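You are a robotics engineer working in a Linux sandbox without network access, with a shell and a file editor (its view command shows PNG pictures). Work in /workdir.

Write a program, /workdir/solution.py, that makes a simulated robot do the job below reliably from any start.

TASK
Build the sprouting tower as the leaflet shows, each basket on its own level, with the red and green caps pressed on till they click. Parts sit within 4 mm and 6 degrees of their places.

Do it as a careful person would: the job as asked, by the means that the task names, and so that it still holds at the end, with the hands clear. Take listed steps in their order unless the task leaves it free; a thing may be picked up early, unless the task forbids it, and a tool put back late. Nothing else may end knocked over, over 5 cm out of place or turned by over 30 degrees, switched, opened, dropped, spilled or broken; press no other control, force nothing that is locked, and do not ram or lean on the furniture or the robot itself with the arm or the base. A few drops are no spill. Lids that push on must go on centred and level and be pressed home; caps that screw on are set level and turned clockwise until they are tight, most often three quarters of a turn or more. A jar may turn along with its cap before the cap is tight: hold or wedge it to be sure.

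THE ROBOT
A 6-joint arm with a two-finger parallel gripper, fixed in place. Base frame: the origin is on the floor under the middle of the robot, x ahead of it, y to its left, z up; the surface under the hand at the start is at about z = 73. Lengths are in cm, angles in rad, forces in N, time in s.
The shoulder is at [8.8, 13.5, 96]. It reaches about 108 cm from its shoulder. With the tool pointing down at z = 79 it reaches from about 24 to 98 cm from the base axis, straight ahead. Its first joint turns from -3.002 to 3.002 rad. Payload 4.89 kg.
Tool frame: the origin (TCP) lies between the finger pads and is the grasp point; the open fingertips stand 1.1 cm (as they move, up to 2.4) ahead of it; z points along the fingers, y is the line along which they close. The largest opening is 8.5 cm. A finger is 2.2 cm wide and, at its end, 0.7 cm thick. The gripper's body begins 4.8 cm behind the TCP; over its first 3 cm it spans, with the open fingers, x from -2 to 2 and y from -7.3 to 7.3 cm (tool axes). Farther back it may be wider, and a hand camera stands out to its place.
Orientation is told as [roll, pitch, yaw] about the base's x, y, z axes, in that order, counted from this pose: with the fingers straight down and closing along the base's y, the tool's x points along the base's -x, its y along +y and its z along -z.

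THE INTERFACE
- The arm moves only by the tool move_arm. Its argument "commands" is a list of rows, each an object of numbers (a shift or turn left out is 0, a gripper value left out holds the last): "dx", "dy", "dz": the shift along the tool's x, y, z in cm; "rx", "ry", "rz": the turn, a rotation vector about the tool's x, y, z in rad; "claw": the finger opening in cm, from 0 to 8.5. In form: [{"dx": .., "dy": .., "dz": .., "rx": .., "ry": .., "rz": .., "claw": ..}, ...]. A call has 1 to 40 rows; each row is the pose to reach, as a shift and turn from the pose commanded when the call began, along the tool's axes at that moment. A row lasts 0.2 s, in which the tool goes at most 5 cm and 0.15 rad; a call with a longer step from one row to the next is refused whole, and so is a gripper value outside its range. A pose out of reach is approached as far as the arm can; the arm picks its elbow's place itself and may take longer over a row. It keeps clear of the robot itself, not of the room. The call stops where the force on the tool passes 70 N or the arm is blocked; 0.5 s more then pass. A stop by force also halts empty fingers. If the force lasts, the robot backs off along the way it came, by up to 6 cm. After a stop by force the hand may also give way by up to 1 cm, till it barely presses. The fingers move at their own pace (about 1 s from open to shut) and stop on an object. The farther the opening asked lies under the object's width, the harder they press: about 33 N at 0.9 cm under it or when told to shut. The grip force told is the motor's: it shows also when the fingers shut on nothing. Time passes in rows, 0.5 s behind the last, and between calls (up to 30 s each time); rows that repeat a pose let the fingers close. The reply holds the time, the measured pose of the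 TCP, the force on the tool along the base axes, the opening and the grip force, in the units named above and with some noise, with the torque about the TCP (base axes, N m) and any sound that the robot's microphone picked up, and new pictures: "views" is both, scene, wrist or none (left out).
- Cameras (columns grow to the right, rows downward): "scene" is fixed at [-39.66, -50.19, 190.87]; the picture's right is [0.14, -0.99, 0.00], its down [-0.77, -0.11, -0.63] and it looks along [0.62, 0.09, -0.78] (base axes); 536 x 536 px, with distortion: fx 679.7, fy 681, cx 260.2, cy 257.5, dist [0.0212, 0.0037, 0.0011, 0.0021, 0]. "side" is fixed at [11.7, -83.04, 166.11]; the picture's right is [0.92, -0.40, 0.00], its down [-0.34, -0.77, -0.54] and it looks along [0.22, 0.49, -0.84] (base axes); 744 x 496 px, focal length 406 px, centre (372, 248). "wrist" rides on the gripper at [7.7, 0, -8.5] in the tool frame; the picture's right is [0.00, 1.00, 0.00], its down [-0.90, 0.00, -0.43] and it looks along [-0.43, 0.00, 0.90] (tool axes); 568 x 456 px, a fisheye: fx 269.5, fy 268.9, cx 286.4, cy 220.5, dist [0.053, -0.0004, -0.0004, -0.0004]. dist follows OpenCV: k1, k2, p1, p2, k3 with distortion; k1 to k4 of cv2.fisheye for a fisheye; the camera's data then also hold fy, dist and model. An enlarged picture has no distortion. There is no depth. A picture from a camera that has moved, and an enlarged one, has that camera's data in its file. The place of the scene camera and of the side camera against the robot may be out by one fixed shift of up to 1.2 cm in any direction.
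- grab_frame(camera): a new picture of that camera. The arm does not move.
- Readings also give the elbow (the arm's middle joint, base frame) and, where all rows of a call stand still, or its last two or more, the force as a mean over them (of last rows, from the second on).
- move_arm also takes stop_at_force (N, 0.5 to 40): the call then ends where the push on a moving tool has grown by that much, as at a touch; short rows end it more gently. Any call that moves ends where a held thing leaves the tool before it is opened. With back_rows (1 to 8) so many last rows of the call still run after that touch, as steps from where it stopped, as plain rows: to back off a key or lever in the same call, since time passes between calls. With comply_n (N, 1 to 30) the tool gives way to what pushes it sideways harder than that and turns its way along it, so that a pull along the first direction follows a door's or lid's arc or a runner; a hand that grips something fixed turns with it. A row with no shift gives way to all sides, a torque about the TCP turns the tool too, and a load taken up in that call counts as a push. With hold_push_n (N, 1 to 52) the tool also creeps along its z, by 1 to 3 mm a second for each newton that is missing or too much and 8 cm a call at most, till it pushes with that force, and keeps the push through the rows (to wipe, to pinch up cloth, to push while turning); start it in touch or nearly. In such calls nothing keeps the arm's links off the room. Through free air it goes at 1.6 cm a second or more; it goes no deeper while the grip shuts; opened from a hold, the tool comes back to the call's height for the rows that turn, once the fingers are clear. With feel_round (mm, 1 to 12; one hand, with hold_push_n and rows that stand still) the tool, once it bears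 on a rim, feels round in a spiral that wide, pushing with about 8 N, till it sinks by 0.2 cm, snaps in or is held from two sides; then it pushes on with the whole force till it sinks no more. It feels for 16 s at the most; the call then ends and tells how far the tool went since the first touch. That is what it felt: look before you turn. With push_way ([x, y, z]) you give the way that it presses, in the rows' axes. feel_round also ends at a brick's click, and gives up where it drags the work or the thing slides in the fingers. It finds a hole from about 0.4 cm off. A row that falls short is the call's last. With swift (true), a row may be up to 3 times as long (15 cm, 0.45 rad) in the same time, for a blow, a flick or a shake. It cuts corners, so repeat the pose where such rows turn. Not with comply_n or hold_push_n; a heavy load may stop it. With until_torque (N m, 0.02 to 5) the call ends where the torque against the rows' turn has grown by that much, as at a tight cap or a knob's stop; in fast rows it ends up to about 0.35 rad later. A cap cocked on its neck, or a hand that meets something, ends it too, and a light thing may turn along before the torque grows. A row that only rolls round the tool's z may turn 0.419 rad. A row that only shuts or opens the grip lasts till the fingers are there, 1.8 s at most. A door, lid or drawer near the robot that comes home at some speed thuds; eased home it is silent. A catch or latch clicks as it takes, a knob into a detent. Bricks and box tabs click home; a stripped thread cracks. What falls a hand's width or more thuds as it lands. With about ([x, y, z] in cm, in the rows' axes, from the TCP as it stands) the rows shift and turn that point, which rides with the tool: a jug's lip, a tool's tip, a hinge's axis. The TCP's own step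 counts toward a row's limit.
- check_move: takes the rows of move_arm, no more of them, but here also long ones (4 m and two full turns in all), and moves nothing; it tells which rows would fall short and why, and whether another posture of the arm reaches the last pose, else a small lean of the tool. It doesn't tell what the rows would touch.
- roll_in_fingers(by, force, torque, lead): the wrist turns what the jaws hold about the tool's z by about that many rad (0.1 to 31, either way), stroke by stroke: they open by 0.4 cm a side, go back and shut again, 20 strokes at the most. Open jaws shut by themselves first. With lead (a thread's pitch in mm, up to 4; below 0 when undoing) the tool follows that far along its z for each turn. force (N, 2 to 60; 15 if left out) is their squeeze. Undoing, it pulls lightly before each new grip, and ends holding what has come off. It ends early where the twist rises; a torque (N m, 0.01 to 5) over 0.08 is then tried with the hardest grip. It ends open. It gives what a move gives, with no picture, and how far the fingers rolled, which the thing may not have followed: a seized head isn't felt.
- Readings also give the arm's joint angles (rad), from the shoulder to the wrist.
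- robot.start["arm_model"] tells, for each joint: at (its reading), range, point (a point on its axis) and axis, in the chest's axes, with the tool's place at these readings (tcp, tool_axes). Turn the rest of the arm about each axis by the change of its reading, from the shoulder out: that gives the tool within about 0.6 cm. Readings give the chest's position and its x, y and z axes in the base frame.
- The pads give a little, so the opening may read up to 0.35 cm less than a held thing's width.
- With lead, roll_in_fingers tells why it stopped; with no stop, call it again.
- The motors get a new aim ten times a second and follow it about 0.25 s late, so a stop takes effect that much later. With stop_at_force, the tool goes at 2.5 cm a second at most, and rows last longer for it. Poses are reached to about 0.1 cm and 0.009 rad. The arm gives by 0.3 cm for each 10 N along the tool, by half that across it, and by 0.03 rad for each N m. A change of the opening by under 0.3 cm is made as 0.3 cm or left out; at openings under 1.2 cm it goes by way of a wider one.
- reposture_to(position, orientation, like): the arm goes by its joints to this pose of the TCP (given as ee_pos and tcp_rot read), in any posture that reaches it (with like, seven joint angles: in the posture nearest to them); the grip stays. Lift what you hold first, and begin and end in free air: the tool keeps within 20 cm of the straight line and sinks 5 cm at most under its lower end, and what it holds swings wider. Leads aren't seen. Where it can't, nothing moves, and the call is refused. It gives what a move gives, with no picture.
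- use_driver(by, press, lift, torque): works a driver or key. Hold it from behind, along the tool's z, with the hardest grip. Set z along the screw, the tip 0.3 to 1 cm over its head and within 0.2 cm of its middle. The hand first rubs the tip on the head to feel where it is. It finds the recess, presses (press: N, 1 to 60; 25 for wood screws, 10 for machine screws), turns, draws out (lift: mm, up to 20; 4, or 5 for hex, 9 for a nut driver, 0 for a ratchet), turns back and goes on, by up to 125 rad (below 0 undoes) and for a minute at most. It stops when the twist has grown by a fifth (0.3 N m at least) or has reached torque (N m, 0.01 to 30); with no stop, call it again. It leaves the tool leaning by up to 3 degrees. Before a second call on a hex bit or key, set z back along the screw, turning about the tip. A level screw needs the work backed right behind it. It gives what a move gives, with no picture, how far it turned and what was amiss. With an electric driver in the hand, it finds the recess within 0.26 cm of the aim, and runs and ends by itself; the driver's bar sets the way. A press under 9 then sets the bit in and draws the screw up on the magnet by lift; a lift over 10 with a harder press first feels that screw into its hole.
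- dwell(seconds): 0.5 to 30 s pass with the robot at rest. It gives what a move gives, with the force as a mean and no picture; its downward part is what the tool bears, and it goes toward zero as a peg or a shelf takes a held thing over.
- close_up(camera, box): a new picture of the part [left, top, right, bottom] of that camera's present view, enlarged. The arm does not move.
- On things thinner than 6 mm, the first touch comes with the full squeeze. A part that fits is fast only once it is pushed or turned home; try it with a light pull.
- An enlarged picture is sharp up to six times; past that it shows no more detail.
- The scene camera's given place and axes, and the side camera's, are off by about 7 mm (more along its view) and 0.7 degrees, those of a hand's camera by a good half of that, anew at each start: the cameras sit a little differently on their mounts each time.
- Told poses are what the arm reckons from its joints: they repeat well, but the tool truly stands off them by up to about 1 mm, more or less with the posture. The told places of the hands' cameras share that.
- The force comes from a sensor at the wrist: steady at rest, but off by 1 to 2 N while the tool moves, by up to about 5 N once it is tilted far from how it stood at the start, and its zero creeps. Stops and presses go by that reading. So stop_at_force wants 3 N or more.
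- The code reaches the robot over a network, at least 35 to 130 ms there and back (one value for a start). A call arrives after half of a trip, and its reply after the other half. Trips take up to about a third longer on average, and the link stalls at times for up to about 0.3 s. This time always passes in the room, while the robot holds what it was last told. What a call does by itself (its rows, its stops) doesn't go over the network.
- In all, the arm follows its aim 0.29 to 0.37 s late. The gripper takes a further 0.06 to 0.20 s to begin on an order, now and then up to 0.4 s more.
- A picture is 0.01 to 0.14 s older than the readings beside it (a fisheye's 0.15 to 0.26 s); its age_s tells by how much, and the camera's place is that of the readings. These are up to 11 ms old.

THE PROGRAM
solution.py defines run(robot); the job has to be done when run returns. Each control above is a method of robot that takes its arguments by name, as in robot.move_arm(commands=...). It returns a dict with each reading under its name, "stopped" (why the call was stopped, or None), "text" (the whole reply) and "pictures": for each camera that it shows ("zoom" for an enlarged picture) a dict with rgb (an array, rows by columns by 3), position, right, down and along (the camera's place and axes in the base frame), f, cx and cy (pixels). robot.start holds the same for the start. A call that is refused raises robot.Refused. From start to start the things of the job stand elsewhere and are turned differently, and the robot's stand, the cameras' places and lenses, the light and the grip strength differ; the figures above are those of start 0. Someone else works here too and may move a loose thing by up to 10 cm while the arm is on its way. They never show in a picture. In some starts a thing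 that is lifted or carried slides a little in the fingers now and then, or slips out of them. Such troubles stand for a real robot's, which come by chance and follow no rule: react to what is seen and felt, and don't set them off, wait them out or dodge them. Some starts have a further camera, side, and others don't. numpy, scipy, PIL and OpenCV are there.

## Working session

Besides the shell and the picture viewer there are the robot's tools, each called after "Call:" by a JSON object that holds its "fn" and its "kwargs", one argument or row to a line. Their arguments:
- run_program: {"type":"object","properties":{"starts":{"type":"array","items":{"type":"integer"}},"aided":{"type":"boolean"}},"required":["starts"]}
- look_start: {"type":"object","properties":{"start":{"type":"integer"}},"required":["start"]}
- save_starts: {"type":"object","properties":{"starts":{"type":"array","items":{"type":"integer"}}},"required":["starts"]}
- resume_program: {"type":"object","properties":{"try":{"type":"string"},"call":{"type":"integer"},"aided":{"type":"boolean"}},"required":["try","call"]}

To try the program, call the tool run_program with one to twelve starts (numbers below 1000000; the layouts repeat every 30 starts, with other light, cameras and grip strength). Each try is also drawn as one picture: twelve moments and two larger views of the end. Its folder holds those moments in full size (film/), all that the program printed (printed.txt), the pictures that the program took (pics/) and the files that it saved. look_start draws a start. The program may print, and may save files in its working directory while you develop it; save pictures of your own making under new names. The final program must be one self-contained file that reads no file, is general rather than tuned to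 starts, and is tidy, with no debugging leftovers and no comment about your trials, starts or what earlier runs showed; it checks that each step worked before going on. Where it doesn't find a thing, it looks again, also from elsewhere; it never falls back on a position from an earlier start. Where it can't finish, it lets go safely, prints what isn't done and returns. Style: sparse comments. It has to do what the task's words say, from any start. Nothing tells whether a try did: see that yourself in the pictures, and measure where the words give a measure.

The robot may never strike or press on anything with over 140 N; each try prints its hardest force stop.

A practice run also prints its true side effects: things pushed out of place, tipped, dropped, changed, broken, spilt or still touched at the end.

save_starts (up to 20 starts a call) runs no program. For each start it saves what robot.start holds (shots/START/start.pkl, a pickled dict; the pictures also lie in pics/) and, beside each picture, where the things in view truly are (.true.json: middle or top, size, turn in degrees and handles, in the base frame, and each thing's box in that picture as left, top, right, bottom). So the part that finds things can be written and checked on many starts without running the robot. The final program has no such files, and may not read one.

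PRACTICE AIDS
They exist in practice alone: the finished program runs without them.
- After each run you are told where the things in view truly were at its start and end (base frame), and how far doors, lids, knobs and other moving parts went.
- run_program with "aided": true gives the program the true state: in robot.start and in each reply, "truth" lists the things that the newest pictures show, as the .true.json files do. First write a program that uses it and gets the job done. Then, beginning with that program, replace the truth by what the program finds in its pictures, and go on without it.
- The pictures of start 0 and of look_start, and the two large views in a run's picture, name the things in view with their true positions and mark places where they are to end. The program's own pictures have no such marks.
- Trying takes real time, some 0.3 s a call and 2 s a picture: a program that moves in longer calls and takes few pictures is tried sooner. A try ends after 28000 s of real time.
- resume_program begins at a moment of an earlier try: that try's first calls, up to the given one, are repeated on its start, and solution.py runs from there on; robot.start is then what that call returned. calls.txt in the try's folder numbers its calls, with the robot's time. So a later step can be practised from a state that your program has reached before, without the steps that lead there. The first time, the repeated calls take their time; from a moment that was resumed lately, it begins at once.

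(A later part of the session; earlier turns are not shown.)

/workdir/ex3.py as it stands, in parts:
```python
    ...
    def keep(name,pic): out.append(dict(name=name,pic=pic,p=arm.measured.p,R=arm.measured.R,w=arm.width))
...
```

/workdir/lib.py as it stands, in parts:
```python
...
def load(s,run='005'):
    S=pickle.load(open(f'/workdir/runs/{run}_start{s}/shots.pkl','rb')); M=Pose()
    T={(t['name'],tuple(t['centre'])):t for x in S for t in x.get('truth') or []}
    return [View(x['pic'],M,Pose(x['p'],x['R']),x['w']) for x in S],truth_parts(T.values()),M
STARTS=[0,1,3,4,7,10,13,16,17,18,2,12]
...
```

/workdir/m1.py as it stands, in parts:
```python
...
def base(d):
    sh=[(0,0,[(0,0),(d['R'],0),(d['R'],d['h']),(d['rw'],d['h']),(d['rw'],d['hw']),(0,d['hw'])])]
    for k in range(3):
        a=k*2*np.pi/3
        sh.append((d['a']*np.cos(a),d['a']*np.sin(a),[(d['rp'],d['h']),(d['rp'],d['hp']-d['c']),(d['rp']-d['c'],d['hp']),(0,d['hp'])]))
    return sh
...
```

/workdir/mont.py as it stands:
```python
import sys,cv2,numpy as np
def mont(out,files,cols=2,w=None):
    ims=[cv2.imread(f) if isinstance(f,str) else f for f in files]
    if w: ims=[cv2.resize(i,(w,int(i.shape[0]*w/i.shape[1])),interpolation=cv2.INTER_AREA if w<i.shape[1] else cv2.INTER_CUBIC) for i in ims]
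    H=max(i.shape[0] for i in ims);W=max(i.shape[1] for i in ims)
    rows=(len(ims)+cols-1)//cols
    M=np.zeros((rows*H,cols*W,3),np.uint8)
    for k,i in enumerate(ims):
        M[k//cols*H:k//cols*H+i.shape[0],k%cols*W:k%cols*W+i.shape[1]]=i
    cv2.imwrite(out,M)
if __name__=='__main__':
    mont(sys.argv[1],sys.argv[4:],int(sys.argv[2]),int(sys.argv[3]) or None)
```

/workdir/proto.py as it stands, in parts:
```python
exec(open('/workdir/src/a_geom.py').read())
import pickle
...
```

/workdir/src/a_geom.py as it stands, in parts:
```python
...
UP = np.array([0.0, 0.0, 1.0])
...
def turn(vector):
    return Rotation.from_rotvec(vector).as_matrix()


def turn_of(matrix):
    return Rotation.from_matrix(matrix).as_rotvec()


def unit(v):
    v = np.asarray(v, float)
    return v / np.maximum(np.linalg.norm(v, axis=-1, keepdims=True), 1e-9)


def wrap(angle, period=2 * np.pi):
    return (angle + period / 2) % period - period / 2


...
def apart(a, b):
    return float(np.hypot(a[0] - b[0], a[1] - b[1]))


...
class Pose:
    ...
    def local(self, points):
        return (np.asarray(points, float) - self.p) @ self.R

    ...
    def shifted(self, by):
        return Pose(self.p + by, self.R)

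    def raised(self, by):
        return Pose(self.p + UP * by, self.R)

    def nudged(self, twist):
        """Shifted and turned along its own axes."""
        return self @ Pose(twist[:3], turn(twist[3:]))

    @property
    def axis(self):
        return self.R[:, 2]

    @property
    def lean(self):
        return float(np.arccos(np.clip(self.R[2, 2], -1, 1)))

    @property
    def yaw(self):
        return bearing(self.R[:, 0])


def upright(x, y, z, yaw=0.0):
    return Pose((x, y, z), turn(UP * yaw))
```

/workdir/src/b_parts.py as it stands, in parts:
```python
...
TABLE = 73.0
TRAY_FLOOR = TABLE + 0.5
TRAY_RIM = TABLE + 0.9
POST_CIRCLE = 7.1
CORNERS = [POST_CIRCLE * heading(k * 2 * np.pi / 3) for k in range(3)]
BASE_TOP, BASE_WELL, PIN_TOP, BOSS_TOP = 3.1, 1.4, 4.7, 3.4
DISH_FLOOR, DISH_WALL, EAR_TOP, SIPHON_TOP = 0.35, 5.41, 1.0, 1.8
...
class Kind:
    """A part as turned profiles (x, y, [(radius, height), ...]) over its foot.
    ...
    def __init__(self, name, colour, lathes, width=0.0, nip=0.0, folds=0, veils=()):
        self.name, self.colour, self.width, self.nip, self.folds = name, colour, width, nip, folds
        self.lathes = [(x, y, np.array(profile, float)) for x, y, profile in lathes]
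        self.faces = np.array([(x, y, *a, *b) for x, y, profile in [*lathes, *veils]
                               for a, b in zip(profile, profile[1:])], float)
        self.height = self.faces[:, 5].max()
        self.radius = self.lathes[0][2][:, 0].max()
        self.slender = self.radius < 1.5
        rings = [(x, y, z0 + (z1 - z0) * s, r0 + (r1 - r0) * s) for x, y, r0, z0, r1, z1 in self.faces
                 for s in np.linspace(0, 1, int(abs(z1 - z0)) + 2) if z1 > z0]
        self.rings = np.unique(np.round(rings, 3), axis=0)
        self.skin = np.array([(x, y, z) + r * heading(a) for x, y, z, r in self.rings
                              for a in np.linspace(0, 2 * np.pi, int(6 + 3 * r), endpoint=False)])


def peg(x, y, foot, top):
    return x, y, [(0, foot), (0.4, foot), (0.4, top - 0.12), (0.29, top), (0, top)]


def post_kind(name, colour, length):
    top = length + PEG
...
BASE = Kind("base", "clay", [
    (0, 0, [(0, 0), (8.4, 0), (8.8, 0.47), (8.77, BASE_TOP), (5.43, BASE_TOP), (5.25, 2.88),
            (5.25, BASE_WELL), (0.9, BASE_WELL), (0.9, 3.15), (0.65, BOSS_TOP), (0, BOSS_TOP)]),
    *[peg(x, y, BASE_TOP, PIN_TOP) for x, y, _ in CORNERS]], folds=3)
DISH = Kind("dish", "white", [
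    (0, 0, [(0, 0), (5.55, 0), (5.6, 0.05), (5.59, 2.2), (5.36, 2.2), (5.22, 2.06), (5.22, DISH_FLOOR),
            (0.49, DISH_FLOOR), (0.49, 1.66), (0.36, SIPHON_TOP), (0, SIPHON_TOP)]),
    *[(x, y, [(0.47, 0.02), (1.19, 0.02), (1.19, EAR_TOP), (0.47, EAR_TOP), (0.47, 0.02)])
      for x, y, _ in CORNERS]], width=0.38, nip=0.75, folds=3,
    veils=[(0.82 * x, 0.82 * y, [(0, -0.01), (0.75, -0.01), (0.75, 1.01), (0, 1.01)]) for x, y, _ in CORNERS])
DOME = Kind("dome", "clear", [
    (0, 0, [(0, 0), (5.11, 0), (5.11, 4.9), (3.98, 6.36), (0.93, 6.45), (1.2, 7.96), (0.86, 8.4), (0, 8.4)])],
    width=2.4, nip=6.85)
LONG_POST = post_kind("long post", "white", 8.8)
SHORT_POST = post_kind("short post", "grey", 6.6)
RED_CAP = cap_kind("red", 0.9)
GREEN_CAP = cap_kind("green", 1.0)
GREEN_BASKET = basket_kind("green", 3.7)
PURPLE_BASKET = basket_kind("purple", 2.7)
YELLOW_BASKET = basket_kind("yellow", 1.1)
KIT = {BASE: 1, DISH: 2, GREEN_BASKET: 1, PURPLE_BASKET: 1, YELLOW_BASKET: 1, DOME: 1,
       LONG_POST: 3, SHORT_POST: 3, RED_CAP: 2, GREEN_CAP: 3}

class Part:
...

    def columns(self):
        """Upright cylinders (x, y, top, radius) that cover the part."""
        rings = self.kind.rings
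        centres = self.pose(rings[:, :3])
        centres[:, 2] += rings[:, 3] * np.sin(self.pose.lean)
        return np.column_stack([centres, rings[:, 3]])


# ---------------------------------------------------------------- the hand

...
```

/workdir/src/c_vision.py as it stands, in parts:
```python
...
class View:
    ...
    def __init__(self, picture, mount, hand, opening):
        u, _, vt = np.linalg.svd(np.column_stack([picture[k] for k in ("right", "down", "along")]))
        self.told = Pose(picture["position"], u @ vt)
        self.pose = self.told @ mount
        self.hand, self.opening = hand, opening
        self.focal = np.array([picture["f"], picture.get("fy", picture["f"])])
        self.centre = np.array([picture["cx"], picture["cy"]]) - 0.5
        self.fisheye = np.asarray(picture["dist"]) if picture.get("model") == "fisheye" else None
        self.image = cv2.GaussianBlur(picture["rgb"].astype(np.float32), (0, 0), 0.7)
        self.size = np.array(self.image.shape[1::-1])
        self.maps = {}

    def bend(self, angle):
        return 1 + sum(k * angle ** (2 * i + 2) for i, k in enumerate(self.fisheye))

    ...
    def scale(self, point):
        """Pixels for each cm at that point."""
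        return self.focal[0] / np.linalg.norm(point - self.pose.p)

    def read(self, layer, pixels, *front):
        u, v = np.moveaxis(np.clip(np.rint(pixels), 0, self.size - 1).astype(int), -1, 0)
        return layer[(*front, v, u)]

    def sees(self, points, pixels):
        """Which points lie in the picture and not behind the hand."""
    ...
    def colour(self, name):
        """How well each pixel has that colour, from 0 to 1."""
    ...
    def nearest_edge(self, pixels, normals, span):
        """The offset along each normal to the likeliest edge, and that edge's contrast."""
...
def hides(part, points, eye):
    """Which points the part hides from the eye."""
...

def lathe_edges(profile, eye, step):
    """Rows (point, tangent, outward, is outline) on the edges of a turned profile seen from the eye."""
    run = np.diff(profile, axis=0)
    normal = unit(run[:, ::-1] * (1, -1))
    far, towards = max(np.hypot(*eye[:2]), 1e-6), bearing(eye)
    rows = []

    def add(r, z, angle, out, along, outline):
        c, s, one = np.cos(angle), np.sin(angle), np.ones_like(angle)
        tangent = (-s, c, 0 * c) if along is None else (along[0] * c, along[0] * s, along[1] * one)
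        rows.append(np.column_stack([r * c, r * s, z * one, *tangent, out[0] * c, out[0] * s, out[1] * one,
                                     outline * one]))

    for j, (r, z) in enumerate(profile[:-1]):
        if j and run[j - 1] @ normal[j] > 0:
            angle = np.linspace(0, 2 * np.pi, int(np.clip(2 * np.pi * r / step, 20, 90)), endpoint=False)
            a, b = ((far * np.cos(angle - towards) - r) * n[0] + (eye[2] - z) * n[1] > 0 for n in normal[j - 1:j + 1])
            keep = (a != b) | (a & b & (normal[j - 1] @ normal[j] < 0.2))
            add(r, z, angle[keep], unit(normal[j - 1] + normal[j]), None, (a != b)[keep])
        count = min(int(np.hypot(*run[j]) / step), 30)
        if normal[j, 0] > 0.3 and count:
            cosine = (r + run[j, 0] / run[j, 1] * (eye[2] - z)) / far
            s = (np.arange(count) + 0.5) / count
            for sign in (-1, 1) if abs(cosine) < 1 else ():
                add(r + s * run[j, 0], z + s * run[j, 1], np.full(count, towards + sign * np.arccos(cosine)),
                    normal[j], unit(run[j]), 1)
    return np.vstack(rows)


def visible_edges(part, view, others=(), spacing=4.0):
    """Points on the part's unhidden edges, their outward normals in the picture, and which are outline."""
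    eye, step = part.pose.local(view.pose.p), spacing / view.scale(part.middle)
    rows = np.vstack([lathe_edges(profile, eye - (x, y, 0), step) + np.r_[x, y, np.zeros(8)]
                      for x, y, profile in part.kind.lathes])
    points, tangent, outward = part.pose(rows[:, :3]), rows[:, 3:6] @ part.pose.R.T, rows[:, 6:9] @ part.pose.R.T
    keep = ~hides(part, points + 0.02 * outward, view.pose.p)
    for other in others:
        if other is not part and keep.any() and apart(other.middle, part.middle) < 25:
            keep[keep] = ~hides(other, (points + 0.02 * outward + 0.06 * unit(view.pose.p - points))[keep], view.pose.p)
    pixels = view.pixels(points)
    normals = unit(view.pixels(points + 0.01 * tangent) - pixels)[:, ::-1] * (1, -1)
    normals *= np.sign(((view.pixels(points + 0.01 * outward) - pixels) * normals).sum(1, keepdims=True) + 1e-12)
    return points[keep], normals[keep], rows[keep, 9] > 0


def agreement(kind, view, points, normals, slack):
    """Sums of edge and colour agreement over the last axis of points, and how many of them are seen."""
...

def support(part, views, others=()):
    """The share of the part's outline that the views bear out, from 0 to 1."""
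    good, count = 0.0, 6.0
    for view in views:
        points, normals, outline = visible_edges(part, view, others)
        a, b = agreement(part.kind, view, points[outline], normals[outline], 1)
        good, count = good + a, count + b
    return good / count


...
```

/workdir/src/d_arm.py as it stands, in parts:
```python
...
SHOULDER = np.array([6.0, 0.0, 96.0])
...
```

View /workdir/tmp/a.png

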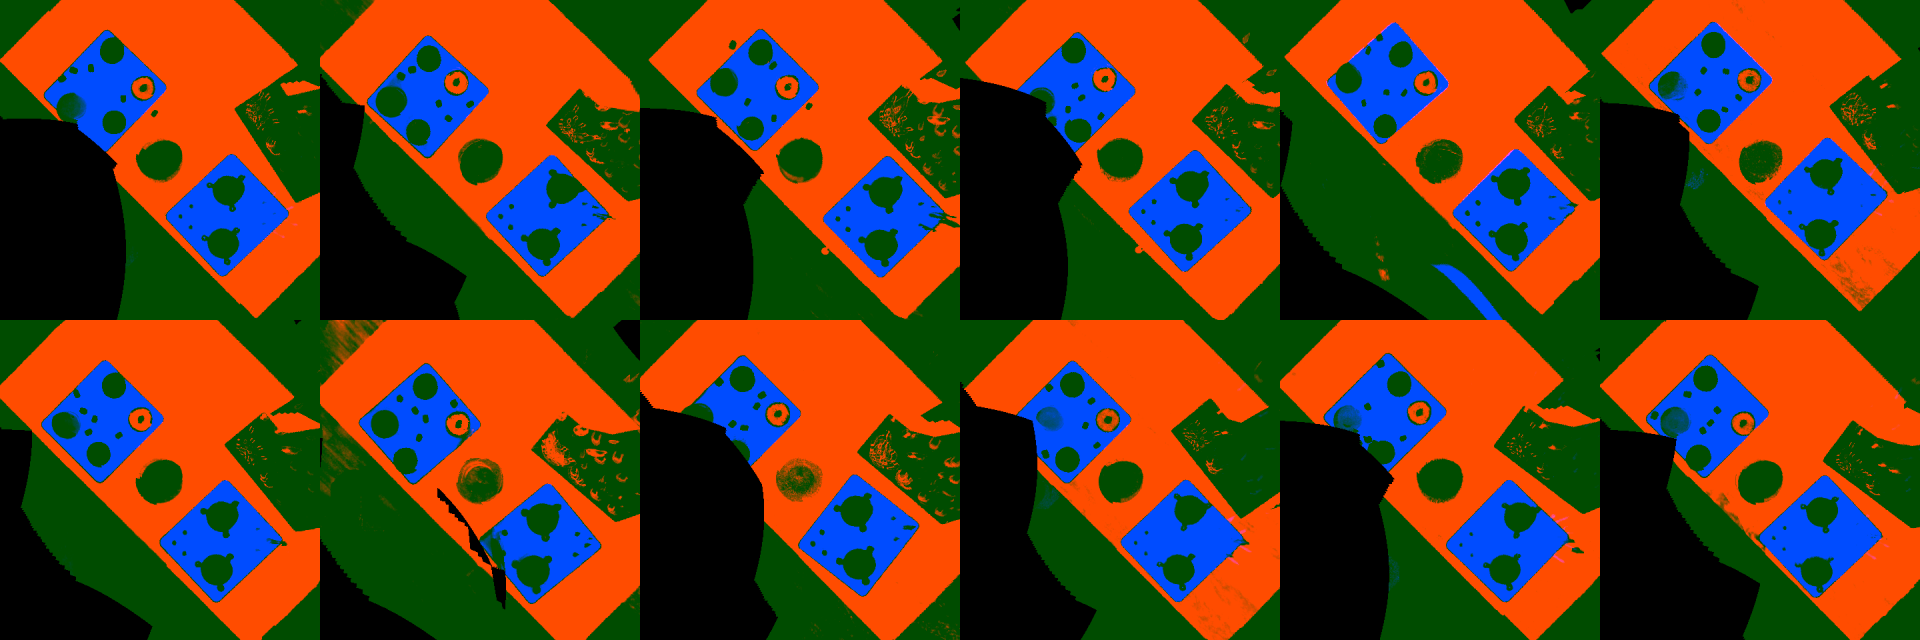

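```bash
cd /workdir && python - <<'E'
s=open('src/b_parts.py').read()
s=s.replace('''def peg(x, y, foot, top):
    return x, y, [(0, foot), (0.4, foot), (0.4, top - 0.12), (0.29, top), (0, top)]


''','')
s=s.replace('''(0.65, BOSS_TOP), (0, BOSS_TOP)]),
    *[peg(x, y, BASE_TOP, PIN_TOP) for x, y, _ in CORNERS]], folds=3)''','''(0.65, 3.4), (0, 3.4)])])
PIN = Kind("pin", "white", [(0, 0, [(0, 0), (0.4, 0), (0.4, 1.48), (0.29, 1.6), (0, 1.6)])])''')
s=s.replace('BASE_TOP, BASE_WELL, PIN_TOP, BOSS_TOP = 3.1, 1.4, 4.7, 3.4','BASE_TOP, BASE_WELL = 3.1, 1.4')
s=s.replace('KIT = {BASE: 1, DISH: 2, GREEN_BASKET: 1, PURPLE_BASKET: 1, YELLOW_BASKET: 1, DOME: 1,\n       LONG_POST: 3, SHORT_POST: 3, RED_CAP: 2, GREEN_CAP: 3}',
 'KIT = {GREEN_BASKET: 1, PURPLE_BASKET: 1, YELLOW_BASKET: 1, DISH: 2, DOME: 1,\n       RED_CAP: 2, GREEN_CAP: 3, LONG_POST: 3, SHORT_POST: 3}\nCAPS = (RED_CAP, GREEN_CAP)')
i=s.index('    def columns(self):'); j=s.index('# ---------------------------------------------------------------- the hand')
s=s[:i]+'''    def copy(self):
        return Part(self.kind, self.pose)

    def columns(self):
        """Upright tubes (x, y, top, outer radius, inner radius) that cover the part."""
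        if self.pose.lean < 0.1:
            x, y, r0, z0, r1, z1 = self.kind.faces.T
            return np.column_stack([self.pose(np.column_stack([x, y, np.maximum(z0, z1)])),
                                    np.maximum(r0, r1), np.minimum(r0, r1)])
        radii = self.kind.rings[:, 3]
        tops = self.pose(self.kind.rings[:, :3]) + np.outer(radii * np.sin(self.pose.lean), UP)
        return np.column_stack([tops, radii, 0 * radii])


'''+s[j:]
open('src/b_parts.py','w').write(s)

s=open('src/c_vision.py').read()
i=s.index('def support(')
s=s[:i]+'''def support(group, views, others=()):
    """The share of the parts' outlines that the views bear out, from 0 to 1."""
    good, count = 0.0, 6.0
    for part, view in itertools.product(group, views):
        points, normals, outline = visible_edges(part, view, [*group, *others])
        a, b = agreement(part.kind, view, points[outline], normals[outline], 1)
        good, count = good + a, count + b
    return good / count


def displace(group, twist, axes):
    """Shifts the parts, and turns them about the first one's middle, along the given axes."""
    R, middle = turn(axes @ twist[3:6]), group[0].middle
    for part in group:
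        part.pose = Pose(middle + axes @ twist[:3] - R @ middle, R) @ part.pose


def rummage(group, views, spread, axes=np.eye(3), others=()):
    """Moves the parts as one to the best of many poses within the spread (three shifts, three turns)."""
    rng = np.random.default_rng(0)
    spread = np.array(spread, float)
    lever = np.r_[1, 1, 1, np.full(3, max(np.linalg.norm(part.skin - group[0].middle, axis=1).max() for part in group))]
    while (spread * lever).max() * max(view.scale(group[0].middle) for view in views) > 2.5:
        twists = rng.uniform(-1, 1, (min(100 * 2 ** np.count_nonzero(spread), 2000), 6)) * spread
        twists[0] = 0
        turns, middle = Rotation.from_rotvec(twists[:, 3:] @ axes.T).as_matrix(), group[0].middle
        good, count = 0.0, 10.0
        for part, view in itertools.product(group, views):
            slack = int(np.clip(0.12 * (spread * lever).max() * view.scale(middle), 1, 9))
            points, normals, outline = visible_edges(part, view, [*group, *others], spacing=6.0 + slack)
            trial = (points[outline] - middle) @ turns.transpose(0, 2, 1) + (middle + twists[:, :3] @ axes.T)[:, None]
            a, b = agreement(part.kind, view, trial, normals[outline], slack)
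            good, count = good + a, count + b
        displace(group, twists[np.argmax(good / (count + 0.5 * count.max()))], axes)
        spread *= 0.42


def fit(group, views, give, axes=np.eye(3), others=(), mount=None):
    """Draws the parts as one onto the edges in the views; give is how freely they may shift and turn.

    With a mount, that is fitted as well.
    """
    free_mount = np.repeat([0.5, 0.01], 3) if mount else np.full(6, 1e-6)
    stiffness = 1 / np.r_[np.maximum(give, 1e-6), free_mount, 0.3] ** 2
    total = np.zeros(13)
    for span in (6, 4, 3, 2, 2):
        rows, misses, weights = [], [], []
        for part, view in itertools.product(group, views):
            points, normals, outline = visible_edges(part, view, [*group, *others])
            pixels = view.pixels(points)
            seen = view.sees(points, pixels)
            if not seen.any():
                continue
            points, normals, outline, pixels = points[seen], normals[seen], outline[seen], pixels[seen]
            offset, contrast = view.nearest_edge(pixels, normals, span)
            pull = np.column_stack([((view.pixels(points + d) - pixels) * normals).sum(1) * 100 for d in np.eye(3) / 100])
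            rows.append(np.column_stack([pull @ axes, np.cross(points - group[0].middle, pull) @ axes, -pull @ view.pose.R,
                                         -np.cross(points - view.pose.p, pull) @ view.pose.R, outline]))
            misses.append(offset - total[12] * outline)
            weights.append(np.clip((contrast - 2.5) / 12, 0, 1) * np.where(outline, 1, 0.4))
        if not rows:
            return
        rows, misses, weights = np.vstack(rows), np.concatenate(misses), np.concatenate(weights)
        step = np.zeros(13)
        for _ in range(4):
            weighted = rows.T * (weights / (1 + ((misses - rows @ step) * 3 / span) ** 2))
            step = np.linalg.solve(weighted @ rows + np.diag(stiffness), weighted @ misses - stiffness * total)
        total += step
        displace(group, step, axes)
        if mount:
            mount.nudge(step[6:12])


def locate(group, views, spread, axes=np.eye(3), others=()):
    """Fits the parts within the spread of where they are thought to be; returns their support."""
    rummage(group, views, spread, axes, others)
    fit(group, views, np.array(spread) / 2, axes, others)
    return support(group, views, others)


def rests(kind, lying):
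    """Poses in which a part can rest on the ground, its middle over the origin."""
    if not lying:
        return [Pose()]
    count = 8 if kind in CAPS else 32
    turns = [turn(UP * 2 * np.pi * (k + k % 2 * 0.5) / count) @ turn([0, np.pi / 2, 0]) for k in range(count)]
    return [Pose(UP * 0.96 * kind.radius - R[:, 2] * kind.height / 2, R) for R in turns]


def overlap(a, b):
    """Whether two parts would take up the same room."""
    first, second = (np.column_stack([part.pose(part.kind.rings[:, :3]), part.kind.rings[:, 3]]) for part in (a, b))
    offset = first[:, None, :3] - second[:, :3]
    near = np.hypot(offset[..., 0], offset[..., 1]) < 0.7 * (first[:, 3:] + second[:, 3])
    return bool((near & (np.abs(offset[..., 2]) < 0.8)).any())


def hunt(kind, lying, views, spots, others, count=1):
    """Up to so many parts of the kind that rest on one of the spots, each with its support."""
    poses = rests(kind, lying)
    middles, tinted, looks = spots + Part(kind, poses[0]).middle, 0.0, 0.01
    for view in views:
        pixels = view.pixels(middles)
        seen = view.sees(middles, pixels)
        blurred = cv2.blur(view.colour(kind.colour), (1 + int(kind.radius * view.scale(middles.mean(0))),) * 2)
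        tinted, looks = tinted + view.read(blurred, pixels) * seen, looks + seen
    spots = spots[tinted / looks > 0.3]
    scores = np.zeros((len(spots), len(poses)))
    tiles = np.unique(np.floor(spots[:, :2] / 8), axis=0, return_inverse=True)[1].ravel()
    for tile, (k, pose) in itertools.product(np.unique(tiles), enumerate(poses)):
        here = spots[tiles == tile]
        part, good, seen = Part(kind, pose.shifted(here.mean(0))), 0.0, 25.0
        for view in views:
            points, normals, outline = visible_edges(part, view, spacing=7.0)
            slack = int(np.clip(0.3 * view.scale(part.middle), 2, 9))
            a, b = agreement(kind, view, points[outline] + (here - here.mean(0))[:, None], normals[outline], slack)
            good, seen = good + a, seen + b
        scores[tiles == tile, k] = good / seen
    found, tried = [], []
    for index in np.argsort(-scores.max(1))[:600]:
        part = Part(kind, poses[scores[index].argmax()].shifted(spots[index]))
        if any(apart(part.middle, middle) < max(1.2, kind.radius / 2) for middle in tried):
            continue
        if any(overlap(part, other) for other in [*others, *[other for _, other in found]]):
            continue
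        tried.append(part.middle)
        if kind.folds:
            rummage([part], views, [0, 0, 0, 0, 0, np.pi / kind.folds], others=others)
        spin = 0.45 if lying and kind in CAPS else 0.12 if lying or kind.folds else 0
        found.append((locate([part], views, [0.5, 0.5, 0.2, 0, 0, spin], others=others), part))
        if len(tried) > count + 1:
            break
    return sorted(found, key=lambda hit: -hit[0])[:count]


'''
s=s.replace('''        self.pose = self.told @ mount
        self.hand, self.opening = hand, opening''','''        self.mount, self.hand, self.opening = mount, hand, opening''')
s=s.replace('''    def bend(self, angle):''','''    @property
    def pose(self):
        return self.told @ self.mount

    def bend(self, angle):''')
s=s.replace('''        if other is not part and keep.any() and apart(other.middle, part.middle) < 25:
            keep[keep] = ~hides(other, (points + 0.02 * outward + 0.06 * unit(view.pose.p - points))[keep], view.pose.p)''',
'''        if other is not part and keep.any() and in_line(part, other, view.pose.p):
            keep[keep] = ~hides(other, (points + 0.02 * outward + 0.06 * unit(view.pose.p - points))[keep], view.pose.p)''')
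s=s.replace('''def lathe_edges(''','''def in_line(part, other, eye):
    """Whether the two parts may overlap as seen from the eye."""
    rays = np.array([part.middle, other.middle]) - eye
    spans = np.arcsin(np.minimum(np.array([part.kind.extent, other.kind.extent]) / np.linalg.norm(rays, axis=1), 1))
    return np.prod(unit(rays), axis=0).sum() > np.cos(spans.sum())


def lathe_edges(''')
open('src/c_vision.py','w').write(s)
s=open('src/b_parts.py').read()
s=s.replace('''for a in np.linspace(0, 2 * np.pi, int(6 + 3 * r), endpoint=False)])
''','''for a in np.linspace(0, 2 * np.pi, int(6 + 3 * r), endpoint=False)])
        self.extent = np.linalg.norm(self.skin - UP * self.height / 2, axis=1).max()
''')
s=s.replace('TRAY_RIM = TABLE + 0.9\n','TRAY_RIM = TABLE + 0.9\nTRAY_SIZE = np.array([35.2, 32.4])\n')
open('src/b_parts.py','w').write(s)
s=open('src/a_geom.py').read()
s=s.replace('''    def nudged(self, twist):
        """Shifted and turned along its own axes."""
        return self @ Pose(twist[:3], turn(twist[3:]))
''','''    def nudge(self, twist):
        """Shifts and turns this pose along its own axes."""
        self.p, self.R = self(twist[:3]), self.R @ turn(twist[3:])
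''')
open('src/a_geom.py','w').write(s)
E
cat > src/e_ground.py <<'E'
# ---------------------------------------------------------------- the table

def patch(centre, reach, step):
    """A square grid of points on the table round the centre."""
    line = np.arange(-reach, reach + step / 2, step)
    return np.stack(np.broadcast_arrays(centre[0] + line, centre[1] + line[:, None], TABLE), -1)


def disc(radius):
    return cv2.getStructuringElement(cv2.MORPH_ELLIPSE, (2 * int(radius) + 1,) * 2)


class Ground:
    """The trays, the bare table and whatever else stands on it, such as the leaflet."""
    STEP, REACH = 0.3, 69.0

    def __init__(self, views, base):
        self.cells = patch(base.pose.p, self.REACH, self.STEP)
        wood = blue = np.zeros(self.cells.shape[:2], np.float32)
        for view in views:
            pixels = view.pixels(self.cells + 0.6 * UP)
            seen = view.sees(self.cells, pixels)
            wood, blue = (np.maximum(layer, view.read(view.colour(name), pixels) * seen)
                          for layer, name in ((wood, "wood"), (blue, "blue")))
        self.trays = self.find_trays(np.float32(blue - 1.5 * wood + 0.2))
        top = (wood > 0.5) | (self.inset(self.cells) > -1) | (np.linalg.norm(self.cells - base.pose.p, axis=-1) < 13)
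        top = cv2.morphologyEx(cv2.medianBlur(np.uint8(top), 9), cv2.MORPH_OPEN, disc(8))
        labels = cv2.connectedComponents(cv2.morphologyEx(top, cv2.MORPH_CLOSE, disc(8)))[1]
        self.top = labels == labels[len(labels) // 2, len(labels) // 2]
        self.columns = np.vstack([self.rims(), self.walls()])

    def find_trays(self, evidence):
        half, hits = len(evidence) // 2, []
        box = tuple(int(n) | 1 for n in TRAY_SIZE / self.STEP)
        for degrees in np.arange(0, 180, 0.75):
            warp = cv2.getRotationMatrix2D((half, half), degrees, 1)
            cover = cv2.blur(cv2.warpAffine(evidence, warp, evidence.shape), box, borderType=cv2.BORDER_CONSTANT)
            for _ in range(2):
                _, score, _, peak = cv2.minMaxLoc(cover)
                cv2.circle(cover, peak, min(box), -9, -1)
                centre = upright(*self.cells[half, half], np.radians(degrees))
                hits.append((score, centre @ Pose(self.STEP * np.array([peak[0] - half, peak[1] - half, 0]))))
        trays = []
        for score, tray in sorted(hits, key=lambda hit: -hit[0]):
            if score > 0.5 and all(apart(tray.p, other.p) > TRAY_SIZE.min() for other in trays):
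                trays.append(tray)
        return trays

    def inset(self, points):
        """How far the points lie inside a tray's outline."""
        depths = [(TRAY_SIZE / 2 - np.abs(tray.local(points)[..., :2])).min(-1) for tray in self.trays]
        return np.max(depths + [np.full(np.shape(points)[:-1], -99.0)], axis=0)

    def height(self, points):
        return np.where(self.inset(points) > 0, TRAY_FLOOR, TABLE)

    def on_table(self, points):
        u, v = np.clip(np.rint((points - self.cells[0, 0]) / self.STEP).astype(int), 0, len(self.top) - 1).T[:2]
        return self.top[v, u]

    def spots(self, centre, reach, step=0.5):
        """Points on the table and the trays within that reach of the centre."""
        points = patch(centre, reach, step).reshape(-1, 3)
        points[:, 2] = self.height(points)
        return points[self.on_table(points) & (np.hypot(*(points - centre).T[:2]) <= reach)]

    def rims(self):
        cells = self.cells.reshape(-1, 3)
        cells = cells[np.abs(self.inset(cells) - 0.4) < self.STEP / 2]
        return np.column_stack([cells[:, :2], np.tile([TRAY_RIM, 0.4, 0], (len(cells), 1))])

    def walls(self):
        """Whatever is not table and lies behind some table counts as an obstacle as tall as the leaflet."""
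        depth = cv2.distanceTransform(np.uint8(~self.top), cv2.DIST_L2, 5)[::5, ::5] * self.STEP
        cells = self.cells[::5, ::5][(depth > 0.8) & (depth < 2.5) | (depth > 7) & (depth < 8.5)]
        inwards = unit((SHOULDER - cells) * (1, 1, 0))
        cells = cells[np.mean([self.on_table(cells + d * inwards) for d in range(9, 40, 3)], axis=0) > 0.5]
        return np.column_stack([cells[:, :2], np.tile([TABLE + 26, 1.2, 0], (len(cells), 1))])


def gaps(balls, columns):
    """How far each ball's middle lies beside and above each column that is near."""
    low, high = balls[:, :2].min(0) - 12 - columns[:, 3:4], balls[:, :2].max(0) + 12 + columns[:, 3:4]
    x, y, top, outer, inner = columns[((columns[:, :2] > low) & (columns[:, :2] < high)).all(1)].T
    far = np.hypot(balls[:, :1] - x, balls[:, 1:2] - y)
    return np.maximum(far - outer, inner - far), balls[:, 2:3] - top


def clearance(balls, columns):
    beside, above = gaps(balls, columns)
    distance = np.where((beside > 0) & (above > 0), np.hypot(beside, above), np.maximum(beside, above))
    return float((distance - balls[:, 3:]).min(initial=9.0))


def headroom(balls, columns, aside, over):
    """How far the balls must rise to be so much over every column that they pass so near."""
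    beside, above = gaps(balls, columns)
    return float(np.where(beside - balls[:, 3:] < aside, balls[:, 3:] + over - above, 0).max(initial=0.0))


E
cat > c4.py <<'E'
from lib import *
from scipy.optimize import least_squares
def base_group(b): return [b]+[Part(PIN,b.pose@Pose(c+UP*BASE_TOP)) for c in CORNERS]
def calibrate(b,views,M):
    seen=[]
    for v in views:
        c=b.copy(); locate([c],[v],[1.6,1.6,1.,0,0,0]); seen.append(v.pose.local(c.pose.p))
    def miss(x):
        m=M@Pose(x[:3],turn(x[3:6]))
        return np.r_[np.ravel([(v.told@m)(q)-(x[6],x[7],TABLE) for v,q in zip(views,seen)])/.04,x[:3]/.5,x[3:6]/.008]
    r=least_squares(miss,np.r_[np.zeros(6),b.pose.p[:2]]); x=r.x
    M.nudge(x[:6]); b.pose=upright(x[6],x[7],TABLE)
    G=base_group(b)
    yaws=np.arange(0,2*np.pi/3,.02)
    sc=[support(base_group(Part(BASE,upright(*b.pose.p,y)))[1:],views[-2:]) for y in yaws]
    b.pose=upright(*b.pose.p,yaws[np.argmax(sc)]); G=base_group(b)
    fit(G,views,[.3,.3,0,0,0,.05],mount=M)
    return G,np.abs(r.fun[:-6]).max()*.04,max(sc)
if __name__=='__main__':
  ims=[]
  for s in STARTS[int(sys.argv[1])::2]:
    V,T,M=load(s); base=[p for p in T if p.kind is BASE][0]; t=time.time()
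    (sc,b),=hunt(BASE,False,V[:1],patch(V[0].pose.p,70,.8).reshape(-1,3),[]) ; t1=time.time()
    e0=b.pose.p-base.pose.p
    b.pose=upright(*b.pose.p[:2],TABLE); locate([b],V[1:2],[2,2,0,0,0,0])
    G,res,ps=calibrate(b,[V[1]]+V[6:9],M); t2=time.time()
    print(s,'first',round(sc,2),e0,'M',M.p,turn_of(M.R)*100,'err',b.pose.p-base.pose.p,round(wrap(b.pose.yaw-base.pose.yaw,2*np.pi/3),3),round(res,2),round(ps,2),round(support(G,V[6:9]),2))
    g=Ground(V[:6],b); t3=time.time(); parts=list(G); sp=g.spots(b.pose.p,62); sp=sp[g.inset(sp)>-10]; o=''
    for k,n in KIT.items():
        hits=hunt(k,k in CAPS,V[:6],sp,parts,n+1)
        o+=f' {k.name}:'+','.join(f'{a:.2f}'+(f'({e:.1f})' if (e:=min(np.linalg.norm(q.middle-p.middle) for q in T if q.kind is k))>.25 and e<3 else '?' if e>=3 else '') for a,p in hits)
        parts+=[p for a,p in hits[:n]]
    print('  ',o,np.diff([t,t1,t2,t3,time.time()]).round(1))
    im=np.dstack([g.top*120]*3).astype(np.uint8)
    for c in np.vstack([g.columns]+[p.columns() for p in parts]):
        cv2.circle(im,tuple(int(x) for x in (c[:2]-g.cells[0,0,:2])/g.STEP),int(c[3]/g.STEP),(0,0,255) if c[2]>95 else (0,255,0),1)
    ims.append(im)
  mont(f'tmp/a{sys.argv[1]}.png',ims,6,320)
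E
(OMP_NUM_THREADS=1 python c4.py 0 > tmp/o0 2>&1 &  OMP_NUM_THREADS=1 python c4.py 1 > tmp/o1 2>&1; wait); cat tmp/o0 tmp/o1; python mont.py tmp/a.png 1 0 tmp/a0.png tmp/a1.png
```

```text
0 first 0.84 [ 0.09  0.1  -0.1 ] M [-0.27  0.07 -0.02] [-0.22  0.45 -0.39] err [-0.01 -0.05  0.  ] 0.019 0.05 0.73 0.89
    green basket:0.95(0.3),0.12? purple basket:0.91 yellow basket:0.93 dish:0.86,0.36?,0.35? dome:0.74?,0.34? red cap:0.87(0.5),0.57 green cap:0.90?,0.82?,0.69,0.33? long post:0.81,0.81(0.4),0.77(0.3),0.50? short post:0.78(0.3),0.72(0.3),0.71(0.4),0.71? [0.2 1.1 0.9 8.1]
3 first 0.8 [ 0.17  1.15 -0.23] M [-0.23  0.14 -0.64] [ 0.06 -0.73  0.39] err [-0.01  0.15 -0.  ] -0.004 0.1 0.77 0.9
    green basket:0.95,0.10? purple basket:0.95(0.3) yellow basket:0.94 dish:0.92,0.90,0.33? dome:0.97,0.35? red cap:0.93,0.80 green cap:0.93?,0.89?,0.86(0.3),0.13? long post:0.92,0.92,0.90,0.84 short post:0.72?,0.69(0.3),0.64?,0.61 [0.1 1.  0.8 7.9]
7 first 0.22 [-0.37 -4.06  0.01] M [ 0.39 -0.39 -0.58] [ 0.45 -0.08  0.49] err [0.03 0.   0.  ] 0.007 0.02 0.69 0.86
    green basket:0.96,0.06? purple basket:0.93 yellow basket:0.96 dish:0.90,0.35?,0.35? dome:0.95,0.52? red cap:0.94,0.93 green cap:0.91,0.88?,0.87?,0.35? long post:0.90,0.84,0.77,0.64(0.5) short post:0.83?,0.79?,0.75,0.68 [0.1 1.  0.8 8.1]
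13 first 0.24 [ 2.42 -1.73  0.01] M [-0.42  0.35 -0.71] [ 0.72 -1.16  0.88] err [ 0.02 -0.    0.  ] -0.02 0.05 0.81 0.9
    green basket:0.94,0.13? purple basket:0.89(0.3) yellow basket:0.95(0.3) dish:0.88(0.3),0.33?,0.26? dome:0.93,0.59? red cap:0.79(0.4),0.78 green cap:0.85?,0.84,0.76?,0.53? long post:0.84(0.3),0.76,0.68(0.4),0.50? short post:0.73(0.3),0.66(0.4),0.60(0.7),0.46? [0.1 1.  0.9 8.2]
17 first 0.93 [ 0.16  0.01 -0.03] M [ 0.21 -0.07 -0.18] [ 0.27 -0.26 -0.91] err [-0.02 -0.05  0.  ] -0.003 0.01 0.76 0.88
    green basket:0.96,0.19? purple basket:0.14?,0.06? yellow basket:0.95,0.08? dish:0.92,0.91,0.27? dome:0.35?,0.35? red cap:0.89,0.89 green cap:0.90?,0.88?,0.80,0.17? long post:0.84,0.82,0.81,0.81 short post:0.86?,0.80?,0.77,0.76? [0.1 1.  0.9 8.6]
2 first 0.82 [-0.45 -0.09 -0.19] M [ 0.17  0.66 -0.11] [ 0.85  0.32 -0.38] err [ 0.06  0.04 -0.  ] 0.004 0.04 0.78 0.9
    green basket:0.94,0.10? purple basket:0.90,0.05? yellow basket:0.96 dish:0.47(1.5),0.34?,0.32? dome:0.87,0.50? red cap:0.90,0.50(0.5) green cap:0.91?,0.88,0.73?,0.15? long post:0.87,0.87,0.86,0.43(1.2) short post:0.87?,0.67,0.63,0.63 [0.1 1.  0.8 7.9]
1 first 0.8 [0.49 1.01 0.05] M [-0.25  0.08  0.76] [ 0.4   0.02 -2.  ] err [0.05 0.03 0.  ] 0.004 0.03 0.65 0.87
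    green basket:0.96,0.11? purple basket:0.89 yellow basket:0.96 dish:0.89,0.88,0.28? dome:0.92,0.39? red cap:0.93,0.89 green cap:0.90?,0.90,0.83?,0.17? long post:0.85,0.79,0.77,0.72 short post:0.76(0.3),0.73(0.4),0.64,0.59? [0.1 1.1 0.9 8.2]
4 first 0.62 [ 0.47 -0.32  0.11] M [-0.04 -0.4   0.63] [-0.17 -0.56  0.64] err [ 0.07 -0.06  0.  ] 0.004 0.09 0.57 0.82
    green basket:0.94,0.21? purple basket:0.93 yellow basket:0.96 dish:0.91,0.87,0.22? dome:0.39?,0.34? red cap:0.91,0.90 green cap:0.84,0.84?,0.60?,0.09? long post:0.83,0.81,0.81,0.46? short post:0.69,0.65,0.61,0.49? [0.1 1.  0.8 7.4]
10 first 0.83 [ 0.29 -0.36 -0.15] M [ 0.31 -0.05 -0.44] [ 0.28  0.76 -0.55] err [0.09 0.06 0.  ] 0.02 0.04 0.73 0.84
    green basket:0.94(0.6),0.13? purple basket:0.87 yellow basket:0.95(0.4) dish:0.81(0.3),0.80(0.4),0.29? dome:0.79,0.32? red cap:0.83(0.3),0.77(0.4) green cap:0.85?,0.67(0.7),0.65?,0.38? long post:0.70,0.67(0.5),0.62(0.3),0.55? short post:0.62(0.5),0.59?,0.58(0.8),0.52(0.7) [0.1 1.  0.8 8.3]
16 first 0.68 [ 0.26  0.   -0.1 ] M [ 0.14  0.19 -0.05] [ 0.41  0.04 -0.71] err [0.01 0.06 0.  ] 0.007 0.02 0.69 0.85
    green basket:0.97,0.14? purple basket:0.83 yellow basket:0.96 dish:0.96,0.94,0.44? dome:0.96,0.41? red cap:0.94,0.94 green cap:0.90?,0.89,0.75?,0.14? long post:0.87,0.68,0.65,0.54? short post:0.82,0.82,0.81?,0.72(0.3) [0.1 1.  0.8 8.8]
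18 first 0.82 [ 0.41 -0.13 -0.08] M [ 0.1  -0.02 -0.25] [ 0.79  0.63 -0.78] err [0.03 0.07 0.  ] 0.01 0.01 0.75 0.87
    green basket:0.96(0.3),0.18? purple basket:0.94 yellow basket:0.94 dish:0.85,0.31?,0.27? dome:0.89(0.3),0.54? red cap:0.90,0.79 green cap:0.83?,0.80,0.79?,0.23? long post:0.72(0.4),0.71,0.69,0.46? short post:0.71?,0.67(0.4),0.64(0.4),0.63(0.4) [0.1 1.  0.8 7.6]
12 first 0.77 [ 0.47  0.12 -0.07] M [-0.09 -0.17 -0.31] [ 0.46  0.31 -0.6 ] err [ 0.01  0.05 -0.  ] 0.011 0.05 0.74 0.86
    green basket:0.96,0.11? purple basket:0.91 yellow basket:0.96 dish:0.90,0.38?,0.35? dome:0.95,0.36? red cap:0.88,0.80 green cap:0.88,0.87?,0.87?,0.15? long post:0.78,0.72(0.3),0.65,0.51(0.6) short post:0.70(0.3),0.69?,0.66(0.3),0.63? [0.1 1.  0.8 8. ]
```

View /workdir/tmp/a.png

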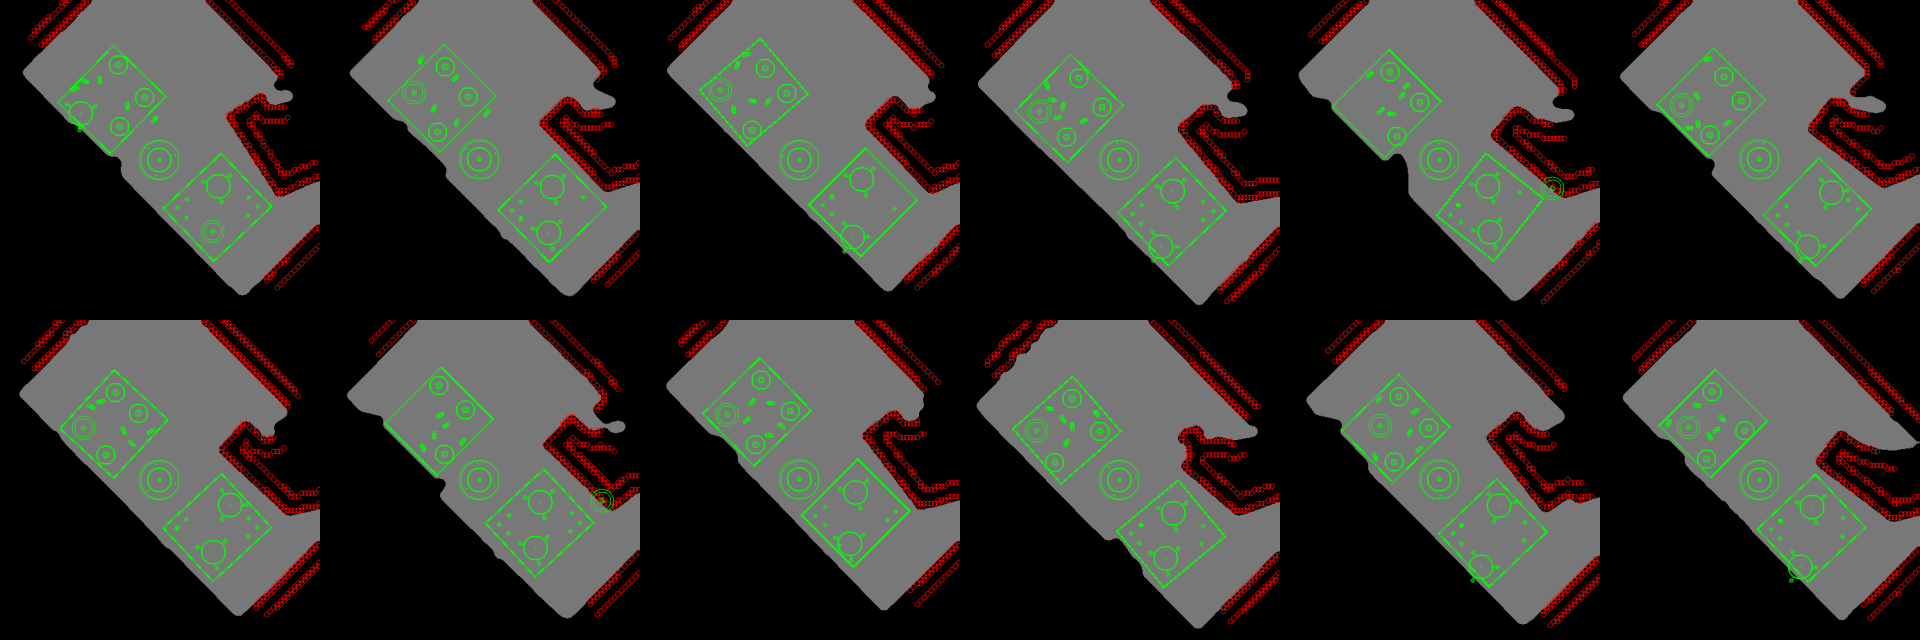

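```bash
cd /workdir && python - <<'E'
s=open('src/c_vision.py').read()
s=s.replace('''    if not lying:
        return [Pose()]
    count = 8 if kind in CAPS else 32
    turns = [turn(UP * 2 * np.pi * (k + k % 2 * 0.5) / count) @ turn([0, np.pi / 2, 0]) for k in range(count)]
''','''    if not lying:
        return [upright(0, 0, 0, yaw) for yaw in np.arange(9) * 2 * np.pi / 9 / kind.folds] if kind.folds else [Pose()]
    yaws = np.arange(6) * np.pi / 6 if kind in CAPS else np.arange(48) * np.pi / 24
    turns = [turn(UP * yaw) @ turn([0, np.pi / 2, 0]) for yaw in yaws]
''')
i=s.index('    found, tried = [], []')
s=s[:i]+'''    found, tried = [], []
    for index in np.argsort(-scores.max(1))[:600]:
        part = Part(kind, poses[scores[index].argmax()].shifted(spots[index]))
        if any(apart(part.middle, middle) < max(1.2, kind.radius / 2) for middle in tried) or not fits(part, others):
            continue
        tried.append(part.middle)
        spin = 0.4 if lying and kind in CAPS else 0.15 if lying or kind.folds else 0
        found.append((locate([part], views, [0.6, 0.6, 0.2, 0, 0, spin], others=others), part))
        if len(tried) > count + 3:
            break
    return sorted(found, key=lambda hit: -hit[0])


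'''
s=s.replace('''def overlap(a, b):
    """Whether two parts would take up the same room."""
    first, second = (np.column_stack([part.pose(part.kind.rings[:, :3]), part.kind.rings[:, 3]]) for part in (a, b))
    offset = first[:, None, :3] - second[:, :3]
    near = np.hypot(offset[..., 0], offset[..., 1]) < 0.7 * (first[:, 3:] + second[:, 3])
    return bool((near & (np.abs(offset[..., 2]) < 0.8)).any())
''','''def fits(part, others):
    """Whether there is room for the part among the others."""
    if not others:
        return True
    centres = np.vstack([other.pose(other.kind.rings[:, :3]) for other in others])
    radii = np.concatenate([other.kind.rings[:, 3] for other in others])
    offset = part.pose(part.kind.rings[:, :3])[:, None] - centres
    near = np.hypot(offset[..., 0], offset[..., 1]) < 0.7 * (part.kind.rings[:, 3:] + radii)
    return not (near & (np.abs(offset[..., 2]) < 0.8)).any()
''')
s=s.replace('"""Up to so many parts of the kind that rest on one of the spots, each with its support."""','"""Likely parts of the kind that rest on one of the spots, each with its support, the best first."""')
s+='''def take_stock(wanted, views, spots, others, fallen=False):
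    """The wanted kinds of part that the views show on the spots; the clearest are believed first."""
    wanted, found = list(wanted), []
    for least in (0.75, 0.55):
        hits = [hit for kind in dict.fromkeys(wanted)
                for lying in ((True, False) if fallen and kind.slender else (kind in CAPS,))
                for hit in hunt(kind, lying, views, spots, [*others, *found], wanted.count(kind))]
        for score, part in sorted(hits, key=lambda hit: -hit[0] - 0.01 * hit[1].kind.extent):
            if score > least and part.kind in wanted and fits(part, [*others, *found]):
                wanted.remove(part.kind)
                found.append(part)
    return found


'''
open('src/c_vision.py','w').write(s)
s=open('c4.py').read()
i=s.index('    for k,n in KIT.items():'); j=s.index("    print('  ',o")
s=s[:i]+'''    F=take_stock([k for k,n in KIT.items() for _ in range(n)],V[:6],sp,G); parts+=F
    for k,n in KIT.items():
        o+=f' {k.name}:'+','.join(f'{support([p],V[:6],parts):.2f}'+(f'({e:.1f})' if (e:=min(np.linalg.norm(q.middle-p.middle) for q in T if q.kind is k))>.25 and e<3 else '?' if e>=3 and k is not GREEN_CAP else '') for p in F if p.kind is k)+' MISS'*(n-sum(p.kind is k for p in F))
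'''+s[j:]
s=s.replace("(sc,b),=hunt(BASE,False,V[:1],patch(V[0].pose.p,70,.8).reshape(-1,3),[])","sc,b=hunt(BASE,False,V[:1],patch(V[0].pose.p,70,.8).reshape(-1,3),[])[0]").replace("calibrate(b,[V[1]]+V[6:9],M)","calibrate(b,[V[1],V[2],V[4]]+V[6:9],M)").replace("b.pose=upright(*b.pose.p[:2],TABLE); locate([b],V[1:2],[2,2,0,0,0,0])","b=hunt(BASE,False,V[1:2],patch(b.pose.p,12,.6).reshape(-1,3),[])[0][1]")
s=s.replace("    print(s,'first'","    if 0: print(s,'first'").replace("print('  ',o,","print(s,round(res,2),o.replace(' basket','').replace(' post',''),")
open('c4.py','w').write(s)
E
(OMP_NUM_THREADS=1 python c4.py 0 > tmp/o0 2>&1 &  OMP_NUM_THREADS=1 python c4.py 1 > tmp/o1 2>&1; wait); cat tmp/o0 tmp/o1
```

```text
0 0.06  green:0.95 purple:0.95 yellow:0.95 dish:0.92,0.90 dome:0.93 red cap:0.91,0.88 green cap:0.92,0.87,0.78 long:0.94,0.91,0.89 short:0.81,0.80,0.73 [ 0.2  1.4  0.7 15. ]
3 0.08  green:0.95 purple:0.96 yellow:0.94(0.3) dish:0.92,0.92 dome:0.97 red cap:0.93,0.81 green cap:0.91,0.89,0.88 long:0.95,0.90,0.88 short:0.70(0.3),0.59(0.4),0.58(0.3) [ 0.2  1.3  0.8 14. ]
7 0.05  green:0.96 purple:0.93 yellow:0.96 dish:0.92,0.90 dome:0.94 red cap:0.94,0.93 green cap:0.90,0.87,0.86 long:0.89,0.84,0.78 short:0.72,0.67,0.61 [ 0.1  1.3  0.7 14.2]
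13 0.04  green:0.96 purple:0.92 yellow:0.97 dish:0.93,0.92 dome:0.94 red cap:0.94,0.93 green cap:0.88,0.86,0.85 long:0.89,0.82,0.73 short:0.76,0.68,0.60(0.4) [ 0.2  1.3  0.7 15. ]
17 0.07  green:0.96 purple: MISS yellow:0.95 dish:0.92,0.92 dome: MISS red cap:0.90,0.89(0.3) green cap:0.92,0.88,0.82(0.3) long:0.85,0.83,0.83 short:0.77,0.76,0.69 [ 0.2  1.3  0.7 15.6]
2 0.05  green:0.94 purple:0.91 yellow:0.96 dish:0.92,0.90 dome:0.87 red cap:0.90 MISS green cap:0.91,0.88,0.68 long:0.89,0.86,0.86 short:0.67,0.64,0.61 [ 0.2  1.3  0.7 15.2]
1 0.12  green:0.97 purple:0.91 yellow:0.96 dish:0.92,0.91 dome:0.92 red cap:0.94,0.93 green cap:0.91,0.90,0.87 long:0.88,0.84,0.81 short:0.78,0.72,0.67 [ 0.2  1.4  0.7 16.2]
4 0.74  green:0.95 purple:0.94 yellow:0.96 dish:0.92,0.89 dome: MISS red cap:0.92,0.90 green cap:0.87,0.84,0.60 long:0.85,0.82,0.87 short:0.71,0.68,0.64 [ 0.2  1.4  0.7 15. ]
10 0.04  green:0.95 purple:0.94 yellow:0.96 dish:0.89,0.92 dome:0.77 red cap:0.93(0.3),0.93 green cap:0.89,0.88,0.84 long:0.91,0.89,0.83 short:0.72,0.64?,0.63 [ 0.2  1.3  0.7 15.4]
16 0.04  green:0.97 purple:0.85 yellow:0.96 dish:0.96,0.94 dome:0.96 red cap:0.93,0.93 green cap:0.89,0.88,0.77 long:0.86,0.67,0.65 short:0.82,0.82,0.74 [ 0.2  1.3  0.7 16.3]
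18 0.02  green:0.96 purple:0.94 yellow:0.97 dish:0.91,0.90 dome:0.94 red cap:0.89,0.89 green cap:0.92,0.91,0.81 long:0.85,0.82,0.78 short:0.68,0.67,0.64 [ 0.2  1.3  0.7 15.7]
12 0.06  green:0.96 purple:0.88(0.4) yellow:0.96 dish:0.91,0.88 dome:0.95 red cap:0.85,0.77(0.3) green cap:0.89,0.87,0.86 long:0.79,0.73,0.73 short:0.69,0.67,0.60 [ 0.2  1.4  0.8 16. ]
```

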